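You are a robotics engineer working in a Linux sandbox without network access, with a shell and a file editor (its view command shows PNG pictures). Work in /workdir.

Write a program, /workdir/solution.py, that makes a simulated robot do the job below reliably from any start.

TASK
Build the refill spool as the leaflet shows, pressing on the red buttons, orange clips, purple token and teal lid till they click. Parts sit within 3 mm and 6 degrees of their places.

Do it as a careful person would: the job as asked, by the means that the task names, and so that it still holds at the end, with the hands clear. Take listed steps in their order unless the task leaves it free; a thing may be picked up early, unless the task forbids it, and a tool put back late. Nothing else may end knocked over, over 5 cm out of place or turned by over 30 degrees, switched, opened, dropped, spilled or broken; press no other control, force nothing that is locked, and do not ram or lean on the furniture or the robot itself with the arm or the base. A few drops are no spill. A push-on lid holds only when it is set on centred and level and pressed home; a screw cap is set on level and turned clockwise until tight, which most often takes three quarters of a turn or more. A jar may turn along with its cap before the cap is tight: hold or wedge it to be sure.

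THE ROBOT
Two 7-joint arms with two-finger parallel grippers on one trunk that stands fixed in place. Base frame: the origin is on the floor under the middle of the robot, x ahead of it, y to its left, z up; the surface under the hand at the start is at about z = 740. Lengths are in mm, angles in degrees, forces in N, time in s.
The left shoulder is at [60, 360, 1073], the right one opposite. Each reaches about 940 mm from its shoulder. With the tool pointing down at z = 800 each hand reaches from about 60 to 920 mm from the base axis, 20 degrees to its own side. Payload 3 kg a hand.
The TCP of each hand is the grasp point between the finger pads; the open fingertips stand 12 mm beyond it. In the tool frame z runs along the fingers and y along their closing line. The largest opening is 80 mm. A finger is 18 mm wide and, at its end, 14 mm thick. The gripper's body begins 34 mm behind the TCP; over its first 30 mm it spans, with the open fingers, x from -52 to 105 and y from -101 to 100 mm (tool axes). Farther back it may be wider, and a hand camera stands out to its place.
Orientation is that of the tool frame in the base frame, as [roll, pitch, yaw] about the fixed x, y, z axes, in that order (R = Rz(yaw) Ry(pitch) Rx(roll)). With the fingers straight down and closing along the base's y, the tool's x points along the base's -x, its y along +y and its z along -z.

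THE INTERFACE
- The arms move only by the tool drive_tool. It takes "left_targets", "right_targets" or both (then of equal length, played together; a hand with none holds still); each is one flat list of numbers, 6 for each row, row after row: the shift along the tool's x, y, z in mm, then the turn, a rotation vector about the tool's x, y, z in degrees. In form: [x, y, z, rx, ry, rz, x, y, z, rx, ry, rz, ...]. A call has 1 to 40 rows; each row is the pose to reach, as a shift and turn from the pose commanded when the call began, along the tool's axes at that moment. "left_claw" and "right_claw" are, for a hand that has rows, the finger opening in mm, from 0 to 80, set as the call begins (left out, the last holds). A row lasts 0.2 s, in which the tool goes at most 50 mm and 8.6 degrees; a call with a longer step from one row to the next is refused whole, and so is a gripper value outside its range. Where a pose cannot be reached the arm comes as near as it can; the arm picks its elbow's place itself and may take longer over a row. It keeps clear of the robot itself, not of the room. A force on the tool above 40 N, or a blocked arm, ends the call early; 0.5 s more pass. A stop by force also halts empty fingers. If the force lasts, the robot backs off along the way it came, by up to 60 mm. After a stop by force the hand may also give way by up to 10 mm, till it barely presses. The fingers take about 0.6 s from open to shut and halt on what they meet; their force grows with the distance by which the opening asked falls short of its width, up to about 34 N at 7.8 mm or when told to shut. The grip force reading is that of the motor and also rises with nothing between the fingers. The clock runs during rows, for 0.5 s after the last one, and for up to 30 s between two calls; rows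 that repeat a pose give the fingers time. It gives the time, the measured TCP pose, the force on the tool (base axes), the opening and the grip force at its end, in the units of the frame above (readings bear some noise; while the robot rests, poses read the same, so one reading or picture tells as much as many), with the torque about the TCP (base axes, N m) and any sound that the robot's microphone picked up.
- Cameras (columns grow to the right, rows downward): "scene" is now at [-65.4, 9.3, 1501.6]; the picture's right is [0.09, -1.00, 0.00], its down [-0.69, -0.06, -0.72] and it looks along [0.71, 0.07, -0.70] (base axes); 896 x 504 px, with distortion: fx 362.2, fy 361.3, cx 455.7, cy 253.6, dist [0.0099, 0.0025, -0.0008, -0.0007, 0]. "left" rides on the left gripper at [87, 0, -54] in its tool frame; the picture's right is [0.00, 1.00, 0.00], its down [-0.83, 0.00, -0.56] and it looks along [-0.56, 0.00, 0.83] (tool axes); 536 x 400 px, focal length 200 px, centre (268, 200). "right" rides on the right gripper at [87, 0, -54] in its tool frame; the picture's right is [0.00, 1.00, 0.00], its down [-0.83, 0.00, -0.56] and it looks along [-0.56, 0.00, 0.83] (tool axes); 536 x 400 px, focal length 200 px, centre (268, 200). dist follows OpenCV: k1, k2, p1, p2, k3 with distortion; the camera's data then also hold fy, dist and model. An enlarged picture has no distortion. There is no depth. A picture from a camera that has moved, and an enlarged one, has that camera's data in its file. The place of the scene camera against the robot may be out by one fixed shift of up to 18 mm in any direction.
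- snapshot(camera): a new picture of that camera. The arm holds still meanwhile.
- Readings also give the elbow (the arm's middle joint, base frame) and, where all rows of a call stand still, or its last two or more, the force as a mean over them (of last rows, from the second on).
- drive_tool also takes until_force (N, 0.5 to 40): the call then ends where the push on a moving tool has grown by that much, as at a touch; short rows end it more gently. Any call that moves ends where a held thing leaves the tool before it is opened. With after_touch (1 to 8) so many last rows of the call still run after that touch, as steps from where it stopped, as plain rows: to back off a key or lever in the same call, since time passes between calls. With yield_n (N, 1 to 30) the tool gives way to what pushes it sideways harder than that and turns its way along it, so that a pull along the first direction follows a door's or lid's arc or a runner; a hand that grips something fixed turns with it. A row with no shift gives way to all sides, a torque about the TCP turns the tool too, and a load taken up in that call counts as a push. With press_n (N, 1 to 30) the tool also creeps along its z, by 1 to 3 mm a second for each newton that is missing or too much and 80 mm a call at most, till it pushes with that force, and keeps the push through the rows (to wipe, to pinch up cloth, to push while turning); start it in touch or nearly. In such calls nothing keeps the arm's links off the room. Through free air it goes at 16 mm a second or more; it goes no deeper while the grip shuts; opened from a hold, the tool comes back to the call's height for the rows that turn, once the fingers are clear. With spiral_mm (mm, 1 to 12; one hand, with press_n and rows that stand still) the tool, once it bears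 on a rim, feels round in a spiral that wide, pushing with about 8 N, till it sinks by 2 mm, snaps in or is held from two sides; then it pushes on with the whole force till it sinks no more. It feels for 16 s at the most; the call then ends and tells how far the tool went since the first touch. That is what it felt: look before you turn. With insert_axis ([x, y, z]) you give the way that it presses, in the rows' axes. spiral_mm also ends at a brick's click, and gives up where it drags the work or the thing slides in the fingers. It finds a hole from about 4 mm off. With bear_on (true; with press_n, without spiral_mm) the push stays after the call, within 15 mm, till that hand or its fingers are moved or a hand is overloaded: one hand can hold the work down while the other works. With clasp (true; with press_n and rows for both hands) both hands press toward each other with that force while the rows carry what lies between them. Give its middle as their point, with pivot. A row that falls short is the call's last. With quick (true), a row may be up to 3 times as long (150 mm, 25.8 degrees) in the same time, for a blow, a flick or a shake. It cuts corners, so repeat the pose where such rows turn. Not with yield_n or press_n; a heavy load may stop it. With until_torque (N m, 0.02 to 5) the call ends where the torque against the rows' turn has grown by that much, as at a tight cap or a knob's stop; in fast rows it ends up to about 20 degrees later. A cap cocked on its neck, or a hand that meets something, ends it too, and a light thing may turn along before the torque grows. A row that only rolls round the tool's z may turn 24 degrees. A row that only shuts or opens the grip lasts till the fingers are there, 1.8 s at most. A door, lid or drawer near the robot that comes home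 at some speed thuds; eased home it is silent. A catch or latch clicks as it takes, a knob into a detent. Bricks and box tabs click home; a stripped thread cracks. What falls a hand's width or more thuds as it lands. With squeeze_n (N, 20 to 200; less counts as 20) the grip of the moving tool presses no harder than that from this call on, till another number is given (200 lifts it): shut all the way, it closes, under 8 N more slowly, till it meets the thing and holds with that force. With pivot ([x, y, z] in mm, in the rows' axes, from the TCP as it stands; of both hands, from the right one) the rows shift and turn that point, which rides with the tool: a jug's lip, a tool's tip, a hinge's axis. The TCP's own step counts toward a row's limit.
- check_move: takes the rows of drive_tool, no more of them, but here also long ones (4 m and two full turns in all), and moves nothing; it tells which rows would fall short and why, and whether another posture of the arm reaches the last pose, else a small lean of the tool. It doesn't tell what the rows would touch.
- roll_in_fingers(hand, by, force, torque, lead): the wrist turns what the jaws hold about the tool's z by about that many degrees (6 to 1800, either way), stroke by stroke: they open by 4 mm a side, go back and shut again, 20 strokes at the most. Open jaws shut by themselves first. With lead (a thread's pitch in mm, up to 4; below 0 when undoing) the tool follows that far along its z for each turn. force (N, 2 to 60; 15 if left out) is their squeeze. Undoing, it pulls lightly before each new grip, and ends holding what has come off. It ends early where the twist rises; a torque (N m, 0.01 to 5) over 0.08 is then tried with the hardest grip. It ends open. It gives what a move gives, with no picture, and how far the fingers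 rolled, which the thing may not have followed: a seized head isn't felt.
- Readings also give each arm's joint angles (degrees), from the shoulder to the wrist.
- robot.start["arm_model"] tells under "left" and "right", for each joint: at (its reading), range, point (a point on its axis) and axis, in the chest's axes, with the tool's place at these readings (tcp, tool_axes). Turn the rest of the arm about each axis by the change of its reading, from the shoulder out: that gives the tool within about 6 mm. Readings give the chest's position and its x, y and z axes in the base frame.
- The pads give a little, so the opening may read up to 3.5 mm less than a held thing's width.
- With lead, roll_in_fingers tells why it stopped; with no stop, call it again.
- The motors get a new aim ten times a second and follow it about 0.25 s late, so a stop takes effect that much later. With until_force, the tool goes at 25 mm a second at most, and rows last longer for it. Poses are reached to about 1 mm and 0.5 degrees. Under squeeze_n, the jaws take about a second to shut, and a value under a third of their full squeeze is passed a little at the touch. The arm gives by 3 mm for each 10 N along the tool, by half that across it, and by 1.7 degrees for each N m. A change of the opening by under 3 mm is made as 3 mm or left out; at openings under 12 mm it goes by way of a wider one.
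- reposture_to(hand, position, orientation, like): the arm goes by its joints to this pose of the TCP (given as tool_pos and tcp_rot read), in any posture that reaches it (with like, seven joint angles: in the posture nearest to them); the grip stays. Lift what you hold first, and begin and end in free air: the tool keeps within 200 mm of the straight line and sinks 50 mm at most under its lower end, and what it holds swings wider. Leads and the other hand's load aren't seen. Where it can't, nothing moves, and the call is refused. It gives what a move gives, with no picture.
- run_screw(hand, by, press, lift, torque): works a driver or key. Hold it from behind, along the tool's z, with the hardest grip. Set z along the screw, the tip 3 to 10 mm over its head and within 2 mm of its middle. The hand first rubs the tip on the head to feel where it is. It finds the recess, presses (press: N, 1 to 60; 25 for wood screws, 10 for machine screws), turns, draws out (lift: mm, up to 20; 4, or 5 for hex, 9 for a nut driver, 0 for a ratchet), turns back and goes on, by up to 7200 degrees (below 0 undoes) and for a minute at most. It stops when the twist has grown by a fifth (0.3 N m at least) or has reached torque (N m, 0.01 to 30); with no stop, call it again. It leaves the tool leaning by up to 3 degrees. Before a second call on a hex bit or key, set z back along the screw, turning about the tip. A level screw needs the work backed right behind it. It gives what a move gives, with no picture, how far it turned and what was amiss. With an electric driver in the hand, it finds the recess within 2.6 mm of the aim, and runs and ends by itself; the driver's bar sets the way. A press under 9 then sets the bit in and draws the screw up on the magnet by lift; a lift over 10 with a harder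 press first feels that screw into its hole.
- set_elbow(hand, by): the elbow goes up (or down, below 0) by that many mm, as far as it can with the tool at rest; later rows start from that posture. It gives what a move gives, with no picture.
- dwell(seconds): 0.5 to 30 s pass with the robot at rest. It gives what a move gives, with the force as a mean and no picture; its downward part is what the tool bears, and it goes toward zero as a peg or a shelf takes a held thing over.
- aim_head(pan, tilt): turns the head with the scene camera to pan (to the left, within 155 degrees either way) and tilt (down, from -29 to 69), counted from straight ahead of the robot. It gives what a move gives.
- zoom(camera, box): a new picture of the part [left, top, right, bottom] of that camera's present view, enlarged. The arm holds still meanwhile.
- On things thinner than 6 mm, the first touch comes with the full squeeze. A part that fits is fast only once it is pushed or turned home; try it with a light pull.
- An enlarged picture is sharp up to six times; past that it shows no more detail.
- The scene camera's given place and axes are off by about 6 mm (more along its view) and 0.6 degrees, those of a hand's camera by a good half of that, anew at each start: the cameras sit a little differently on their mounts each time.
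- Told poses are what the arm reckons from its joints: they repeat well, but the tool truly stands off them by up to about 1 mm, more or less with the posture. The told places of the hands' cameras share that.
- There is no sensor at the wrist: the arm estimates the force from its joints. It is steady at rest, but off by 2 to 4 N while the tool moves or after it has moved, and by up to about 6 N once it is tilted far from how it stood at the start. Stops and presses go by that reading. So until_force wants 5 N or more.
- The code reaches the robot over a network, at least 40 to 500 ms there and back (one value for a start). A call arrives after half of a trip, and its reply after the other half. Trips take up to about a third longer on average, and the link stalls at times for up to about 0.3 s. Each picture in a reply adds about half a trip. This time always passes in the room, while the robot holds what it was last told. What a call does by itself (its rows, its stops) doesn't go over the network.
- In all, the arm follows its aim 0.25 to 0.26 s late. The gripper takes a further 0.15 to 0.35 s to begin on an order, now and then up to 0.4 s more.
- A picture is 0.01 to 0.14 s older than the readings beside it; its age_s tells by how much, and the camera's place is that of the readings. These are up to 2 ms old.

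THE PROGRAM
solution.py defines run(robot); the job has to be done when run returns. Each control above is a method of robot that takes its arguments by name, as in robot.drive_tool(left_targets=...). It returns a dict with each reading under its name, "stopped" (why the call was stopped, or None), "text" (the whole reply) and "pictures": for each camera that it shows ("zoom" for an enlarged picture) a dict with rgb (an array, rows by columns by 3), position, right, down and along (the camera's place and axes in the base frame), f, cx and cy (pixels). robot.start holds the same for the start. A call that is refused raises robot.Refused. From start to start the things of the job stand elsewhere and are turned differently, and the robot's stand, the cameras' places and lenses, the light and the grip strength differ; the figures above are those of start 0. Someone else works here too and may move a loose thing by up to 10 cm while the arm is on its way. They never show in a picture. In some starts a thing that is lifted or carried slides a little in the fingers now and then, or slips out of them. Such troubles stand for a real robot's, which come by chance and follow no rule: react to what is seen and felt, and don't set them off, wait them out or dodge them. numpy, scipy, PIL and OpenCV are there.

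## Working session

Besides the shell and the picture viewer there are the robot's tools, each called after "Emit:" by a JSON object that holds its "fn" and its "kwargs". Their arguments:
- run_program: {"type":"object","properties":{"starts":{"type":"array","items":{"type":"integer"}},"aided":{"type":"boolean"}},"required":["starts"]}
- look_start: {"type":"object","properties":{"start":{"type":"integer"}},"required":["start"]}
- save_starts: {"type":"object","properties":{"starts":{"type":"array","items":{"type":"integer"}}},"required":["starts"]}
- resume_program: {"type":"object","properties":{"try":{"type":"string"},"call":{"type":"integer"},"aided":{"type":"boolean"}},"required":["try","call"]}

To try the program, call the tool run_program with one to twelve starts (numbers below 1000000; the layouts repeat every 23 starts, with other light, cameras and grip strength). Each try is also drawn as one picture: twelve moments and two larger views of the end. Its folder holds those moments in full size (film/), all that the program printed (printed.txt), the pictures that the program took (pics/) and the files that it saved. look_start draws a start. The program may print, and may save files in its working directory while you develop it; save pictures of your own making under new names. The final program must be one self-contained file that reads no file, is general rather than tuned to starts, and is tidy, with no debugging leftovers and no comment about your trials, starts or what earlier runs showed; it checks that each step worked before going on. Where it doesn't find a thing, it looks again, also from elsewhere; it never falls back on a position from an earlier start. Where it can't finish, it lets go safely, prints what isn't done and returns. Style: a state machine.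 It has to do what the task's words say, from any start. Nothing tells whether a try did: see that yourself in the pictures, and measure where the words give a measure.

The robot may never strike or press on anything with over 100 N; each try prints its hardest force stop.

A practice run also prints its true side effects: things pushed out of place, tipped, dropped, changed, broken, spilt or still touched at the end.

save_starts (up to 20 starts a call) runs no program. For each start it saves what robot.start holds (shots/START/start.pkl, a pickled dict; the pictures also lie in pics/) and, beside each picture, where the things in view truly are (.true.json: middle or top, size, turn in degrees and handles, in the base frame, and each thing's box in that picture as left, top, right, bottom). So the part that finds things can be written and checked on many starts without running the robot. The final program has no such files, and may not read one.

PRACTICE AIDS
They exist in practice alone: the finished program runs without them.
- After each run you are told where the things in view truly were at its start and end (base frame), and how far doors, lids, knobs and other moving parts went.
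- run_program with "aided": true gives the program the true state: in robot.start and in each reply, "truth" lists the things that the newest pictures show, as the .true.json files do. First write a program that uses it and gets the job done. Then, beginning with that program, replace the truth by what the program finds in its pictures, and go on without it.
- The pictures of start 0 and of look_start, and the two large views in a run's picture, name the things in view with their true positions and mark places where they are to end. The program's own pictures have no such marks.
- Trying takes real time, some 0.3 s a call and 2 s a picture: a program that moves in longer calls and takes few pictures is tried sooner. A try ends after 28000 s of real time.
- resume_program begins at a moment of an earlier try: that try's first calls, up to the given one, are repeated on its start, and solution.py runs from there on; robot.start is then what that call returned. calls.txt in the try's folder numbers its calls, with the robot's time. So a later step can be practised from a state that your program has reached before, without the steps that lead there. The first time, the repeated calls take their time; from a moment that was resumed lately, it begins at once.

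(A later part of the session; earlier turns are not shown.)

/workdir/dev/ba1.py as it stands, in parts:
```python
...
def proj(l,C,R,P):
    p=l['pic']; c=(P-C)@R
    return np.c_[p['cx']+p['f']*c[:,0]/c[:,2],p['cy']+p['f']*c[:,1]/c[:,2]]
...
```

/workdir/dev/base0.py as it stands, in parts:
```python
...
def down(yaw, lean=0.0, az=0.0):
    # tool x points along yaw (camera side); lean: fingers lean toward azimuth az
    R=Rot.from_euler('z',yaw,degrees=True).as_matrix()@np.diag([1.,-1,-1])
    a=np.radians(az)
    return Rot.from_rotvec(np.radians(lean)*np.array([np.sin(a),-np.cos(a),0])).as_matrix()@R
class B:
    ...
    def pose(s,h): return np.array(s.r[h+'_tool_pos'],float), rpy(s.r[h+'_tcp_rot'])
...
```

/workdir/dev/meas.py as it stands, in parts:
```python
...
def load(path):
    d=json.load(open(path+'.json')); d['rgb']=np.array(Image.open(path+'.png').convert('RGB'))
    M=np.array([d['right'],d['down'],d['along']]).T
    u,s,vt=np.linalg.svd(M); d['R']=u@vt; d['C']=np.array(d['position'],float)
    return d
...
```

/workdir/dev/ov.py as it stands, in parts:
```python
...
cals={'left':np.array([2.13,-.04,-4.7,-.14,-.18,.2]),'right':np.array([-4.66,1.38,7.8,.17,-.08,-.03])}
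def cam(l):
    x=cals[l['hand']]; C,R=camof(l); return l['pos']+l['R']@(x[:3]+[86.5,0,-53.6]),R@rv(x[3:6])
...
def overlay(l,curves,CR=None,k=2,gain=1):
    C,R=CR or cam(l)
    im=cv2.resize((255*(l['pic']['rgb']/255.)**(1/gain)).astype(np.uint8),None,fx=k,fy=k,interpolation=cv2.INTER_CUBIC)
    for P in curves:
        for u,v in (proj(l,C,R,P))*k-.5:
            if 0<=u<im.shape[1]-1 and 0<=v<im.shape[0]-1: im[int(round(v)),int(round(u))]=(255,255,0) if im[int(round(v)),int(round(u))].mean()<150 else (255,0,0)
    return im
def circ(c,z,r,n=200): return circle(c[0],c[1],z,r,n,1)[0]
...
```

```bash
cd /workdir; cat dev/base0.py > solution.py; cat >> solution.py <<'EOF'
def run(robot):
    b=B(robot); h='left'
    p,R=b.pose(h); cmd=[p,R]; log=[]
    def mv(T,Rt=None,step=40,hold=0,tag='',**k):
        T=np.array(T,float); Rt=cmd[1] if Rt is None else Rt
        d=cmd[1].T@(T-cmd[0]); w=Rot.from_matrix(cmd[1].T@Rt).as_rotvec(degrees=True)
        n=int(max(1,np.ceil(np.linalg.norm(d)/step),np.ceil(np.linalg.norm(w)/8)))
        rows=[float(v) for i in list(range(1,n+1))+[n]*hold for v in np.r_[d*i/n,w*i/n]]
        b.r=robot.drive_tool(left_targets=rows,**k); dd=T-cmd[0]; cmd[0]=T; cmd[1]=Rt
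        p1,R1=b.pose(h)
        print(tag,'d',np.round(dd,2),'e',np.round(p1-T,2),np.round(Rot.from_matrix(R1@Rt.T).as_rotvec(degrees=True),1),b.r['left_joint angles'],b.r['left_contact_force'])
        return p1
    T=np.array([720,60,870.])
    mv(T,down(180))
    for i in range(2): mv(T,tag='zero')
    for i in range(8): mv(cmd[0]+[0,0,-3],tag='z')
    for i in range(8): mv(cmd[0]+[.25,0,0],tag='x+')
    for i in range(8): mv(cmd[0]+[-.25,0,0],tag='x-')
    for i in range(8): mv(cmd[0]+[0,.25,0],tag='y+')
    for i in range(8): mv(cmd[0]+[0,-.25,0],tag='y-')
    for i in range(3):
        mv(cmd[0]+[0,0,15],tag='up'); mv(cmd[0]+[0,0,-15],tag='dn')
    for i in range(3):
        mv(cmd[0]+[0,0,15],tag='up'); mv(cmd[0]+[0,0,-15],step=2,tag='dnslow')
    for i in range(2):
        mv(cmd[0]+[0,0,15],tag='up'); mv(cmd[0]+[0,0,-15],step=3,tag='dnforce',until_force=8)
    for T in ([700,30,850],[740,90,850],[680,80,850]):
        p=mv(T,tag='goal')
        for i in range(4):
            p=mv(cmd[0]+(T-p)*.6,tag='  fix'); print('     left',np.round(p-T,2))
EOF
```

```text
(no output)
```

Emit:
{"fn": "run_program", "kwargs": {"starts": [0], "aided": true}}

```text
start 0: the program ran to its end; ended at 67 s after 74 calls; force stops 0; side effects: none; picture: runs/006_start0/film.png
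truly, at the start (base frame, mm): post flange middle [796.0, 93.0, 771.0], turned -66.0 degrees; hub stave middle [725.0, 250.0, 763.0], turned -71.0 degrees; hub stave middle [658.0, 315.0, 763.0], turned -89.0 degrees; hub stave middle [637.0, 256.0, 763.0], turned -97.0 degrees; hub stave middle [689.0, 406.0, 763.0], turned -74.0 degrees; refill coil middle [877.0, 329.0, 762.0], turned -92.0 degrees; collar flange middle [768.0, -144.0, 748.0], turned -79.0 degrees; drier sleeve middle [697.0, 506.0, 771.0], turned -104.0 degrees; silica gel cartridge middle [753.0, 347.0, 766.0], turned -80.0 degrees; lock button middle [629.0, 82.0, 746.0], turned -85.0 degrees; lock button middle [582.0, 109.0, 746.0], turned -96.0 degrees; lock button middle [621.0, -56.0, 746.0], turned -130.0 degrees; lock button middle [639.0, 2.0, 746.0], turned -60.0 degrees; vented lid middle [910.0, -300.0, 746.0], turned -74.0 degrees; strand clip middle [603.0, -215.0, 746.0], turned -81.0 degrees; strand clip middle [608.0, -255.0, 746.0], turned -99.0 degrees
truly, at the end (base frame, mm): post flange middle [796.0, 93.0, 771.0], turned -66.0 degrees; hub stave middle [725.0, 250.0, 763.0], turned -71.0 degrees; hub stave middle [658.0, 315.0, 763.0], turned -89.0 degrees; hub stave middle [637.0, 256.0, 763.0], turned -97.0 degrees; hub stave middle [689.0, 406.0, 763.0], turned -74.0 degrees; refill coil middle [877.0, 329.0, 762.0], turned -92.0 degrees; collar flange middle [768.0, -144.0, 748.0], turned -79.0 degrees; drier sleeve middle [697.0, 506.0, 771.0], turned -104.0 degrees; silica gel cartridge middle [753.0, 347.0, 766.0], turned -80.0 degrees; lock button middle [629.0, 82.0, 746.0], turned -85.0 degrees; lock button middle [582.0, 109.0, 746.0], turned -96.0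 degrees; lock button middle [621.0, -56.0, 746.0], turned -130.0 degrees; lock button middle [639.0, 2.0, 746.0], turned -60.0 degrees; vented lid middle [910.0, -300.0, 746.0], turned -74.0 degrees; strand clip middle [603.0, -215.0, 746.0], turned -81.0 degrees; strand clip middle [608.0, -255.0, 746.0], turned -99.0 degrees
, -5.5, 51.2, 27.2] [0.9, -0.8, 0.2]
up d [ 0.  0. 15.] e [ 0.   1.1 -0.3] [-0.   0.  -0.1] [19.8, 45.3, 5.9, 82.5, -5.3, 52.5, 27.1] [-0.2, -1.0, -1.6]
dnforce d [  0.   0. -15.] e [-0.1  0.9 -0.3] [-0.   0.  -0.1] [19.9, 46.8, 5.8, 82.3, -5.4, 51.2, 27.2] [0.3, -1.6, 0.3]
goal d [-20. -30.   4.] e [ 0.2  0.6 -0.1] [-0.   0.  -0.1] [22.4, 45.5, 6.1, 84.0, -5.6, 50.8, 30.2] [-1.6, -0.6, -1.1]
  fix d [-0.12 -0.36  0.06] e [ 0.32  0.96 -0.16] [-0.   0.  -0.1] [22.4, 45.5, 6.1, 84.0, -5.6, 50.8, 30.2] [-1.7, -0.7, -1.2]
     left [ 0.2  0.6 -0.1]
  fix d [-0.12 -0.36  0.06] e [ 0.54  0.32 -0.12] [-0.   0.  -0.1] [22.5, 45.6, 6.1, 83.8, -5.6, 50.9, 30.3] [-2.0, -1.1, -1.0]
     left [ 0.3 -0.4  0. ]
  fix d [-0.18  0.24  0.  ] e [ 0.62  0.08 -0.32] [-0.   0.  -0.1] [22.5, 45.6, 6.1, 83.8, -5.6, 50.9, 30.3] [-2.1, -1.0, -1.0]
     left [ 0.2 -0.4 -0.2]
  fix d [-0.12  0.24  0.12] e [-0.16  0.84 -0.64] [-0.   0.  -0.1] [22.4, 45.3, 6.1, 84.3, -5.6, 50.7, 30.3] [-1.2, -1.3, -0.6]
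     left [-0.7  0.6 -0.4]
goal d [40.54 60.24 -0.24] e [-0.2  0.2  0.7] [-0.1  0.1 -0.1] [17.4, 47.6, 5.5, 80.0, -4.9, 52.6, 24.0] [-0.8, -0.8, -1.9]
  fix d [ 0.12 -0.12 -0.42] e [-0.42  0.42  0.62] [-0.   0.  -0.1] [17.5, 47.6, 5.4, 80.1, -5.0, 52.5, 24.2] [-0.8, -0.2, -1.2]
     left [-0.3  0.3  0.2]
  fix d [ 0.18 -0.18 -0.12] e [-0.6   0.7   0.84] [-0.  0.  0.] [17.5, 47.6, 5.4, 80.1, -5.0, 52.5, 24.2] [-0.8, -0.2, -1.1]
     left [-0.3  0.4  0.3]
  fix d [ 0.18 -0.24 -0.18] e [ 0.42  0.14 -0.28] [-0.   0.  -0.1] [17.6, 48.0, 5.4, 79.6, -5.0, 52.7, 24.2] [-0.9, 0.3, -0.5]
     left [ 0.9 -0.4 -1. ]
  fix d [-0.54  0.24  0.6 ] e [-0.14  0.2   0.32] [-0.   0.  -0.1] [17.6, 47.7, 5.4, 80.0, -5.0, 52.6, 24.2] [-0.5, -0.4, -1.4]
     left [-0.2 -0.1  0.2]
goal d [-59.94  -9.7    0.12] e [-0.2  0.5  0.2] [-0.  -0.1  0. ] [19.1, 38.6, 5.9, 96.3, -5.2, 45.2, 27.3] [-0.4, -1.5, -0.9]
  fix d [ 0.12 -0.3  -0.12] e [-0.22  0.8   0.02] [-0.   0.  -0.1] [19.1, 38.7, 5.9, 96.2, -5.2, 45.4, 27.3] [-0.1, -1.2, -0.5]
     left [-0.1  0.5 -0.1]
  fix d [ 0.06 -0.3   0.06] e [-0.08  0.1   0.16] [-0.   0.  -0.1] [19.2, 38.8, 5.9, 96.1, -5.2, 45.4, 27.4] [0.2, -1.0, -0.9]
     left [ 0.1 -0.5  0.1]
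  fix d [-0.06  0.3  -0.06] e [-0.02 -0.1   0.12] [-0.   0.  -0.1] [19.2, 38.8, 5.9, 96.1, -5.2, 45.4, 27.4] [0.1, -1.0, -0.9]
     left [ 0.1 -0.4  0. ]
  fix d [-0.06  0.24  0.  ] e [-0.16  0.66 -0.08] [-0.   0.  -0.1] [19.1, 38.7, 5.9, 96.2, -5.2, 45.4, 27.3] [0.7, -1.6, -0.6]
     left [-0.1  0.6 -0.2]
```

```bash
cd /workdir; cat runs/006_start0/printed.txt
```

```text
 d [ 217. -149. -130.] e [-0.6  0.9 -0.3] [ 0.1  0.2 -0. ] [19.5, 44.7, 6.3, 82.3, -5.6, 53.6, 27.3] [0.0, -0.6, -0.2]
zero d [0. 0. 0.] e [-0.6  0.6 -0.2] [-0.   0.  -0.1] [19.5, 44.5, 6.3, 82.6, -5.5, 53.2, 27.3] [0.0, -0.9, -0.1]
zero d [0. 0. 0.] e [-0.6  0.6 -0.2] [-0.   0.  -0.1] [19.5, 44.5, 6.3, 82.6, -5.5, 53.2, 27.3] [-0.1, -0.9, 0.0]
z d [ 0.  0. -3.] e [ 0.   0.4 -0.6] [-0.  0.  0.] [19.5, 44.9, 6.3, 82.4, -5.6, 53.1, 27.3] [-0.1, -1.9, -0.5]
z d [ 0.  0. -3.] e [-0.2  0.4  0. ] [-0.   0.  -0.1] [19.6, 45.1, 6.3, 82.4, -5.6, 52.8, 27.3] [-0.2, -1.2, -0.1]
z d [ 0.  0. -3.] e [0.  0.5 0.3] [-0.   0.  -0.1] [19.6, 45.4, 6.3, 82.4, -5.6, 52.5, 27.3] [-1.6, -1.6, -0.9]
z d [ 0.  0. -3.] e [-0.1  0.4  0.1] [-0.   0.  -0.1] [19.6, 45.7, 6.2, 82.4, -5.6, 52.3, 27.4] [-0.2, -1.1, -0.6]
z d [ 0.  0. -3.] e [-0.3  0.3  0.1] [-0.   0.  -0.1] [19.6, 45.9, 6.2, 82.4, -5.7, 52.0, 27.4] [-0.9, -0.9, 0.2]
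z d [ 0.  0. -3.] e [-0.1  0.3 -0.6] [-0.   0.  -0.1] [19.6, 46.3, 6.2, 82.3, -5.7, 51.7, 27.4] [0.1, -0.6, 0.1]
z d [ 0.  0. -3.] e [ 0.   0.5 -0.1] [-0.   0.  -0.1] [19.6, 46.5, 6.1, 82.3, -5.7, 51.5, 27.4] [-0.4, -0.8, -0.1]
z d [ 0.  0. -3.] e [-0.3  0.4 -0.2] [-0.   0.  -0.1] [19.7, 46.8, 6.1, 82.3, -5.7, 51.2, 27.4] [-0.3, -0.9, 0.0]
x+ d [0.25 0.   0.  ] e [-0.45  0.4   0.  ] [-0.   0.  -0.1] [19.7, 46.8, 6.1, 82.3, -5.7, 51.2, 27.4] [-0.4, -0.8, -0.1]
x+ d [0.25 0.   0.  ] e [-0.7  0.4  0. ] [-0.   0.  -0.1] [19.7, 46.8, 6.1, 82.3, -5.7, 51.2, 27.4] [-0.4, -0.9, -0.2]
x+ d [0.25 0.   0.  ] e [ 0.35  0.5  -0.2 ] [-0.   0.  -0.1] [19.6, 47.0, 6.1, 82.0, -5.7, 51.4, 27.3] [-1.0, -0.6, 0.1]
x+ d [0.25 0.   0.  ] e [ 0.1  0.5 -0.2] [-0.   0.  -0.1] [19.6, 47.0, 6.1, 82.0, -5.7, 51.3, 27.3] [-1.1, -0.7, 0.2]
x+ d [0.25 0.   0.  ] e [-0.15  0.5  -0.2 ] [-0.   0.  -0.1] [19.6, 47.0, 6.1, 82.0, -5.7, 51.3, 27.3] [-1.2, -0.7, 0.3]
x+ d [0.25 0.   0.  ] e [-0.4  0.5 -0.2] [-0.   0.  -0.1] [19.6, 47.0, 6.1, 82.0, -5.7, 51.3, 27.3] [-1.2, -0.6, 0.2]
x+ d [0.25 0.   0.  ] e [-0.65  0.5  -0.2 ] [-0.   0.  -0.1] [19.6, 47.0, 6.1, 82.0, -5.7, 51.3, 27.3] [-1.1, -0.6, 0.1]
x+ d [0.25 0.   0.  ] e [0.1 0.7 0. ] [-0.   0.  -0.1] [19.6, 47.1, 6.1, 81.7, -5.7, 51.5, 27.3] [-1.4, -1.2, 0.0]
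x- d [-0.25  0.    0.  ] e [0.15 0.6  0.  ] [-0.   0.  -0.1] [19.6, 47.1, 6.1, 81.7, -5.7, 51.5, 27.3] [-1.4, -1.2, 0.0]
x- d [-0.25  0.    0.  ] e [-0.8  0.5 -0.2] [-0.   0.  -0.1] [19.6, 46.9, 6.1, 82.1, -5.7, 51.3, 27.3] [-0.3, -1.0, -0.2]
x- d [-0.25  0.    0.  ] e [-0.45  0.6  -0.1 ] [-0.   0.  -0.1] [19.6, 46.9, 6.1, 82.0, -5.7, 51.3, 27.3] [-0.2, -1.1, -0.2]
x- d [-0.25  0.    0.  ] e [-0.2  0.6 -0.1] [-0.   0.  -0.1] [19.6, 47.0, 6.1, 82.0, -5.7, 51.3, 27.3] [-0.3, -1.0, -0.2]
x- d [-0.25  0.    0.  ] e [ 0.05  0.6  -0.1 ] [-0.   0.  -0.1] [19.6, 46.9, 6.1, 82.0, -5.7, 51.3, 27.3] [-0.3, -1.0, -0.2]
x- d [-0.25  0.    0.  ] e [ 0.3  0.5 -0.1] [-0.   0.  -0.1] [19.6, 46.9, 6.1, 82.0, -5.7, 51.3, 27.3] [-0.4, -1.1, -0.1]
x- d [-0.25  0.    0.  ] e [-0.55  0.4  -0.1 ] [-0.   0.  -0.1] [19.7, 46.8, 6.1, 82.4, -5.7, 51.2, 27.4] [0.3, -1.4, -0.3]
x- d [-0.25  0.    0.  ] e [-0.2  0.4 -0.1] [-0.   0.  -0.1] [19.7, 46.8, 6.1, 82.3, -5.7, 51.2, 27.4] [0.2, -1.3, -0.2]
y+ d [0.   0.25 0.  ] e [-0.2   0.15 -0.1 ] [-0.   0.  -0.1] [19.7, 46.8, 6.1, 82.3, -5.7, 51.2, 27.4] [0.2, -1.3, -0.3]
y+ d [0.   0.25 0.  ] e [-0.2 -0.1 -0.1] [-0.   0.  -0.1] [19.7, 46.8, 6.1, 82.3, -5.7, 51.2, 27.4] [0.3, -1.4, -0.4]
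y+ d [0.   0.25 0.  ] e [-0.2   0.85  0.  ] [-0.   0.  -0.1] [19.6, 46.7, 6.1, 82.5, -5.7, 51.1, 27.3] [1.0, -2.0, -0.8]
y+ d [0.   0.25 0.  ] e [-0.2  0.5  0. ] [-0.   0.  -0.1] [19.6, 46.7, 6.1, 82.5, -5.7, 51.1, 27.3] [0.9, -2.0, -0.8]
y+ d [0.   0.25 0.  ] e [-0.2   0.25 -0.1 ] [-0.   0.  -0.1] [19.6, 46.7, 6.1, 82.5, -5.7, 51.1, 27.3] [0.9, -2.1, -0.7]
y+ d [0.   0.25 0.  ] e [-0.2  0.   0. ] [-0.   0.  -0.1] [19.6, 46.7, 6.1, 82.5, -5.7, 51.1, 27.3] [1.0, -2.1, -0.8]
y+ d [0.   0.25 0.  ] e [-0.2  -0.25  0.  ] [-0.   0.  -0.1] [19.6, 46.7, 6.1, 82.5, -5.7, 51.1, 27.3] [0.9, -2.1, -0.8]
y+ d [0.   0.25 0.  ] e [-0.4  0.4 -0.1] [-0.   0.  -0.1] [19.5, 46.6, 6.1, 82.7, -5.7, 51.0, 27.2] [1.2, -2.0, -0.8]
y- d [ 0.   -0.25  0.  ] e [ 0.   -0.35  0.  ] [-0.   0.  -0.1] [19.6, 46.7, 6.1, 82.5, -5.7, 51.1, 27.3] [0.8, -1.9, -0.4]
y- d [ 0.   -0.25  0.  ] e [0. 0. 0.] [-0.   0.  -0.1] [19.6, 46.7, 6.1, 82.5, -5.7, 51.1, 27.3] [0.7, -1.9, -0.6]
y- d [ 0.   -0.25  0.  ] e [0.1  0.25 0.1 ] [-0.   0.  -0.1] [19.6, 46.7, 6.1, 82.5, -5.7, 51.1, 27.3] [0.8, -2.0, -0.5]
y- d [ 0.   -0.25  0.  ] e [0.  0.5 0. ] [-0.   0.  -0.1] [19.6, 46.7, 6.1, 82.5, -5.7, 51.1, 27.3] [0.8, -2.0, -0.5]
y- d [ 0.   -0.25  0.  ] e [0.   0.75 0.1 ] [-0.   0.  -0.1] [19.6, 46.7, 6.1, 82.5, -5.7, 51.1, 27.3] [0.9, -1.9, -0.5]
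y- d [ 0.   -0.25  0.  ] e [-0.1  0.   0. ] [-0.   0.  -0.1] [19.7, 46.8, 6.1, 82.3, -5.7, 51.2, 27.4] [-0.7, -0.7, -0.3]
y- d [ 0.   -0.25  0.  ] e [-0.1   0.35  0.  ] [-0.   0.  -0.1] [19.6, 46.8, 6.1, 82.3, -5.7, 51.2, 27.4] [-0.7, -0.6, -0.3]
y- d [ 0.   -0.25  0.  ] e [-0.1  0.6  0. ] [-0.   0.  -0.1] [19.6, 46.8, 6.1, 82.3, -5.7, 51.2, 27.4] [-0.8, -0.6, -0.4]
up d [ 0.  0. 15.] e [-0.2  0.9 -0.3] [-0.   0.  -0.1] [19.6, 45.3, 6.2, 82.5, -5.6, 52.5, 27.3] [-0.2, 0.1, -2.2]
dn d [  0.   0. -15.] e [0.1 0.4 0.7] [-0.   0.  -0.1] [19.7, 46.8, 6.1, 82.2, -5.7, 51.3, 27.3] [-1.2, 0.5, -0.9]
up d [ 0.  0. 15.] e [-0.2  0.8  0.1] [-0.   0.  -0.1] [19.6, 45.3, 6.2, 82.5, -5.5, 52.4, 27.3] [0.5, -1.1, -1.6]
dn d [  0.   0. -15.] e [0.  0.8 0.8] [-0.   0.  -0.1] [19.7, 46.7, 6.0, 82.3, -5.6, 51.3, 27.3] [-0.3, 0.2, -0.5]
up d [ 0.  0. 15.] e [-0.4  1.  -0.5] [-0.   0.  -0.1] [19.6, 45.3, 6.1, 82.6, -5.5, 52.4, 27.3] [-0.2, -1.1, -0.6]
dn d [  0.   0. -15.] e [-0.1  0.5  0.8] [-0.   0.  -0.1] [19.7, 46.7, 6.0, 82.4, -5.6, 51.2, 27.3] [-0.7, -0.3, -1.5]
up d [ 0.  0. 15.] e [ 0.1  0.4 -0.3] [-0.   0.  -0.1] [19.7, 45.4, 6.1, 82.4, -5.5, 52.5, 27.3] [0.2, -1.2, -0.8]
dnslow d [  0.   0. -15.] e [-0.1  0.6 -0.8] [-0.   0.  -0.1] [19.8, 46.8, 6.0, 82.3, -5.6, 51.2, 27.3] [0.2, -1.3, 0.1]
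up d [ 0.  0. 15.] e [ 0.1  0.6 -0.1] [-0.   0.  -0.1] [19.7, 45.4, 6.1, 82.4, -5.4, 52.5, 27.2] [0.2, -0.4, -1.7]
dnslow d [  0.   0. -15.] e [ 0.2  0.4 -0.4] [-0.   0.  -0.1] [19.8, 46.9, 5.9, 82.2, -5.5, 51.2, 27.3] [-1.3, -1.9, 0.8]
up d [ 0.  0. 15.] e [ 0.2  0.7 -0.2] [-0.   0.  -0.1] [19.7, 45.4, 6.0, 82.4, -5.4, 52.5, 27.2] [-0.9, -0.8, -0.7]
dnslow d [  0.   0. -15.] e [0.3 0.6 0. ] [-0.   0.  -0.1] [19.8, 46.8, 5.9, 82.2, -5.5, 51.3, 27.3] [-1.6, -0.9, 0.5]
up d [ 0.  0. 15.] e [-0.2  0.9 -0.3] [-0.   0.  -0.1] [19.7, 45.3, 6.0, 82.5, -5.4, 52.5, 27.2] [0.3, -0.8, -0.7]
dnforce d [  0.   0. -15.] e [-0.2  0.9 -0.4] [-0.   0.  -0.1] [19.8, 46.8, 5.8, 82.3, -5.5, 51.2, 27.2] [0.9, -0.8, 0.2]
up d [ 0.  0. 15.] e [ 0.   1.1 -0.3] [-0.   0.  -0.1] [19.8, 45.3, 5.9, 82.5, -5.3, 52.5, 27.1] [-0.2, -1.0, -1.6]
dnforce d [  0.   0. -15.] e [-0.1  0.9 -0.3] [-0.   0.  -0.1] [19.9, 46.8, 5.8, 82.3, -5.4, 51.2, 27.2] [0.3, -1.6, 0.3]
goal d [-20. -30.   4.] e [ 0.2  0.6 -0.1] [-0.   0.  -0.1] [22.4, 45.5, 6.1, 84.0, -5.6, 50.8, 30.2] [-1.6, -0.6, -1.1]
  fix d [-0.12 -0.36  0.06] e [ 0.32  0.96 -0.16] [-0.   0.  -0.1] [22.4, 45.5, 6.1, 84.0, -5.6, 50.8, 30.2] [-1.7, -0.7, -1.2]
     left [ 0.2  0.6 -0.1]
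  fix d [-0.12 -0.36  0.06] e [ 0.54  0.32 -0.12] [-0.   0.  -0.1] [22.5, 45.6, 6.1, 83.8, -5.6, 50.9, 30.3] [-2.0, -1.1, -1.0]
     left [ 0.3 -0.4  0. ]
  fix d [-0.18  0.24  0.  ] e [ 0.62  0.08 -0.32] [-0.   0.  -0.1] [22.5, 45.6, 6.1, 83.8, -5.6, 50.9, 30.3] [-2.1, -1.0, -1.0]
     left [ 0.2 -0.4 -0.2]
  fix d [-0.12  0.24  0.12] e [-0.16  0.84 -0.64] [-0.   0.  -0.1] [22.4, 45.3, 6.1, 84.3, -5.6, 50.7, 30.3] [-1.2, -1.3, -0.6]
     left [-0.7  0.6 -0.4]
goal d [40.54 60.24 -0.24] e [-0.2  0.2  0.7] [-0.1  0.1 -0.1] [17.4, 47.6, 5.5, 80.0, -4.9, 52.6, 24.0] [-0.8, -0.8, -1.9]
  fix d [ 0.12 -0.12 -0.42] e [-0.42  0.42  0.62] [-0.   0.  -0.1] [17.5, 47.6, 5.4, 80.1, -5.0, 52.5, 24.2] [-0.8, -0.2, -1.2]
     left [-0.3  0.3  0.2]
  fix d [ 0.18 -0.18 -0.12] e [-0.6   0.7   0.84] [-0.  0.  0.] [17.5, 47.6, 5.4, 80.1, -5.0, 52.5, 24.2] [-0.8, -0.2, -1.1]
     left [-0.3  0.4  0.3]
  fix d [ 0.18 -0.24 -0.18] e [ 0.42  0.14 -0.28] [-0.   0.  -0.1] [17.6, 48.0, 5.4, 79.6, -5.0, 52.7, 24.2] [-0.9, 0.3, -0.5]
     left [ 0.9 -0.4 -1. ]
  fix d [-0.54  0.24  0.6 ] e [-0.14  0.2   0.32] [-0.   0.  -0.1] [17.6, 47.7, 5.4, 80.0, -5.0, 52.6, 24.2] [-0.5, -0.4, -1.4]
     left [-0.2 -0.1  0.2]
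goal d [-59.94  -9.7    0.12] e [-0.2  0.5  0.2] [-0.  -0.1  0. ] [19.1, 38.6, 5.9, 96.3, -5.2, 45.2, 27.3] [-0.4, -1.5, -0.9]
  fix d [ 0.12 -0.3  -0.12] e [-0.22  0.8   0.02] [-0.   0.  -0.1] [19.1, 38.7, 5.9, 96.2, -5.2, 45.4, 27.3] [-0.1, -1.2, -0.5]
     left [-0.1  0.5 -0.1]
  fix d [ 0.06 -0.3   0.06] e [-0.08  0.1   0.16] [-0.   0.  -0.1] [19.2, 38.8, 5.9, 96.1, -5.2, 45.4, 27.4] [0.2, -1.0, -0.9]
     left [ 0.1 -0.5  0.1]
  fix d [-0.06  0.3  -0.06] e [-0.02 -0.1   0.12] [-0.   0.  -0.1] [19.2, 38.8, 5.9, 96.1, -5.2, 45.4, 27.4] [0.1, -1.0, -0.9]
     left [ 0.1 -0.4  0. ]
  fix d [-0.06  0.24  0.  ] e [-0.16  0.66 -0.08] [-0.   0.  -0.1] [19.1, 38.7, 5.9, 96.2, -5.2, 45.4, 27.3] [0.7, -1.6, -0.6]
     left [-0.1  0.6 -0.2]
```

View /workdir/runs/005_start0/pics/004_scene.png

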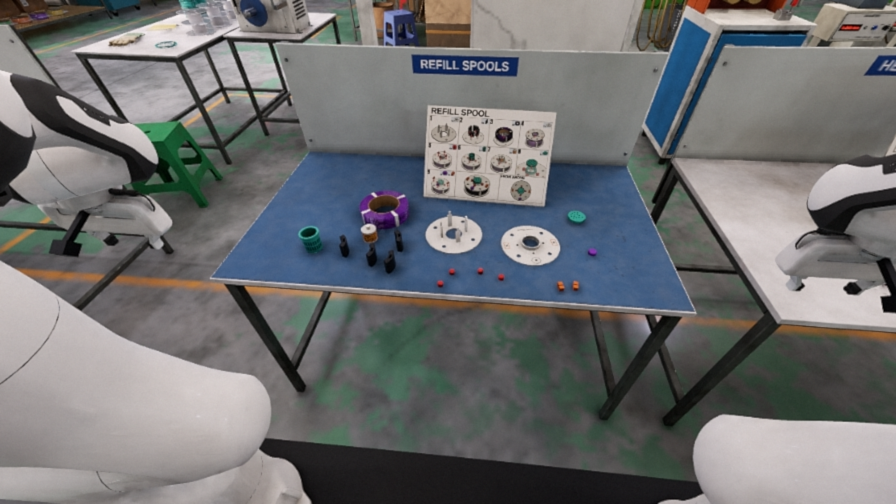

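```bash
cd /workdir; cat > dev/t3.py <<'EOF'
exec(open('dev/ov.py').read())
cals['left'][2]+=1;cals['right'][2]+=1
L0=L
L=pickle.load(open('runs/005_start0/log.pkl','rb'))
def plane(l,o,ex,ey,half,n=800,st=10,gain=1.3):
    g=(np.arange(n)-n/2+.5)*2*half/n; X,Y=np.meshgrid(g,-g)
    P=np.array(o)+X.ravel()[:,None]*np.array(ex)+Y.ravel()[:,None]*np.array(ey)
    uv=(proj(l,*cam(l),P)-.5).astype(np.float32)
    im=cv2.remap(l['pic']['rgb'],uv[:,0].reshape(n,n),uv[:,1].reshape(n,n),cv2.INTER_CUBIC)
    im=(255*(im/255.)**(1/gain)).astype(np.uint8)
    for k in range(-int(half//st),int(half//st)+1):
        q=int(round(n/2+k*st*n/2/half))
        if 0<=q<n: im[q,::3]=(255,255,0) if k else (255,0,0); im[::3,q]=(255,255,0) if k else (255,0,0)
    return im
a=plane(L[0],[600,-100,1000],[-1,0,0],[0,0,1],120)
b=plane(L[2],[600.6,-100,1000],[-1,0,0],[0,0,1],50,st=5)
Image.fromarray(np.hstack([a,b])).save('pics/o1.png')
L=L0
def solid(c,prof): return [circ(c,740+z,r,150) for r,z in prof]
ims=[overlay(L[16],solid((696.0,506),[(25.2,0),(25.2,54),(28,54),(28,62),(23,62),(22,61)]),gain=1.3)[:,150:950],
overlay(L[14],solid((752.3,347.5),[(21.5,0),(21.5,37),(21.5,41),(7,41),(7,52),(6,53)]))[:,150:950],
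overlay(L[26],solid((908.8,-299.9),[(22,0),(28,5),(28,12),(27,13)]),gain=1.5)[:,100:900],
overlay(L[30],solid((620.5,-55.7),[(7.5,0),(7.5,11),(5.5,13)]),gain=1.5)[:,150:950]]
Image.fromarray(np.vstack([np.hstack(ims[:2]),np.hstack(ims[2:])])).save('pics/o2.png')
EOF
python3 dev/t3.py
```

```text
(no output)
```

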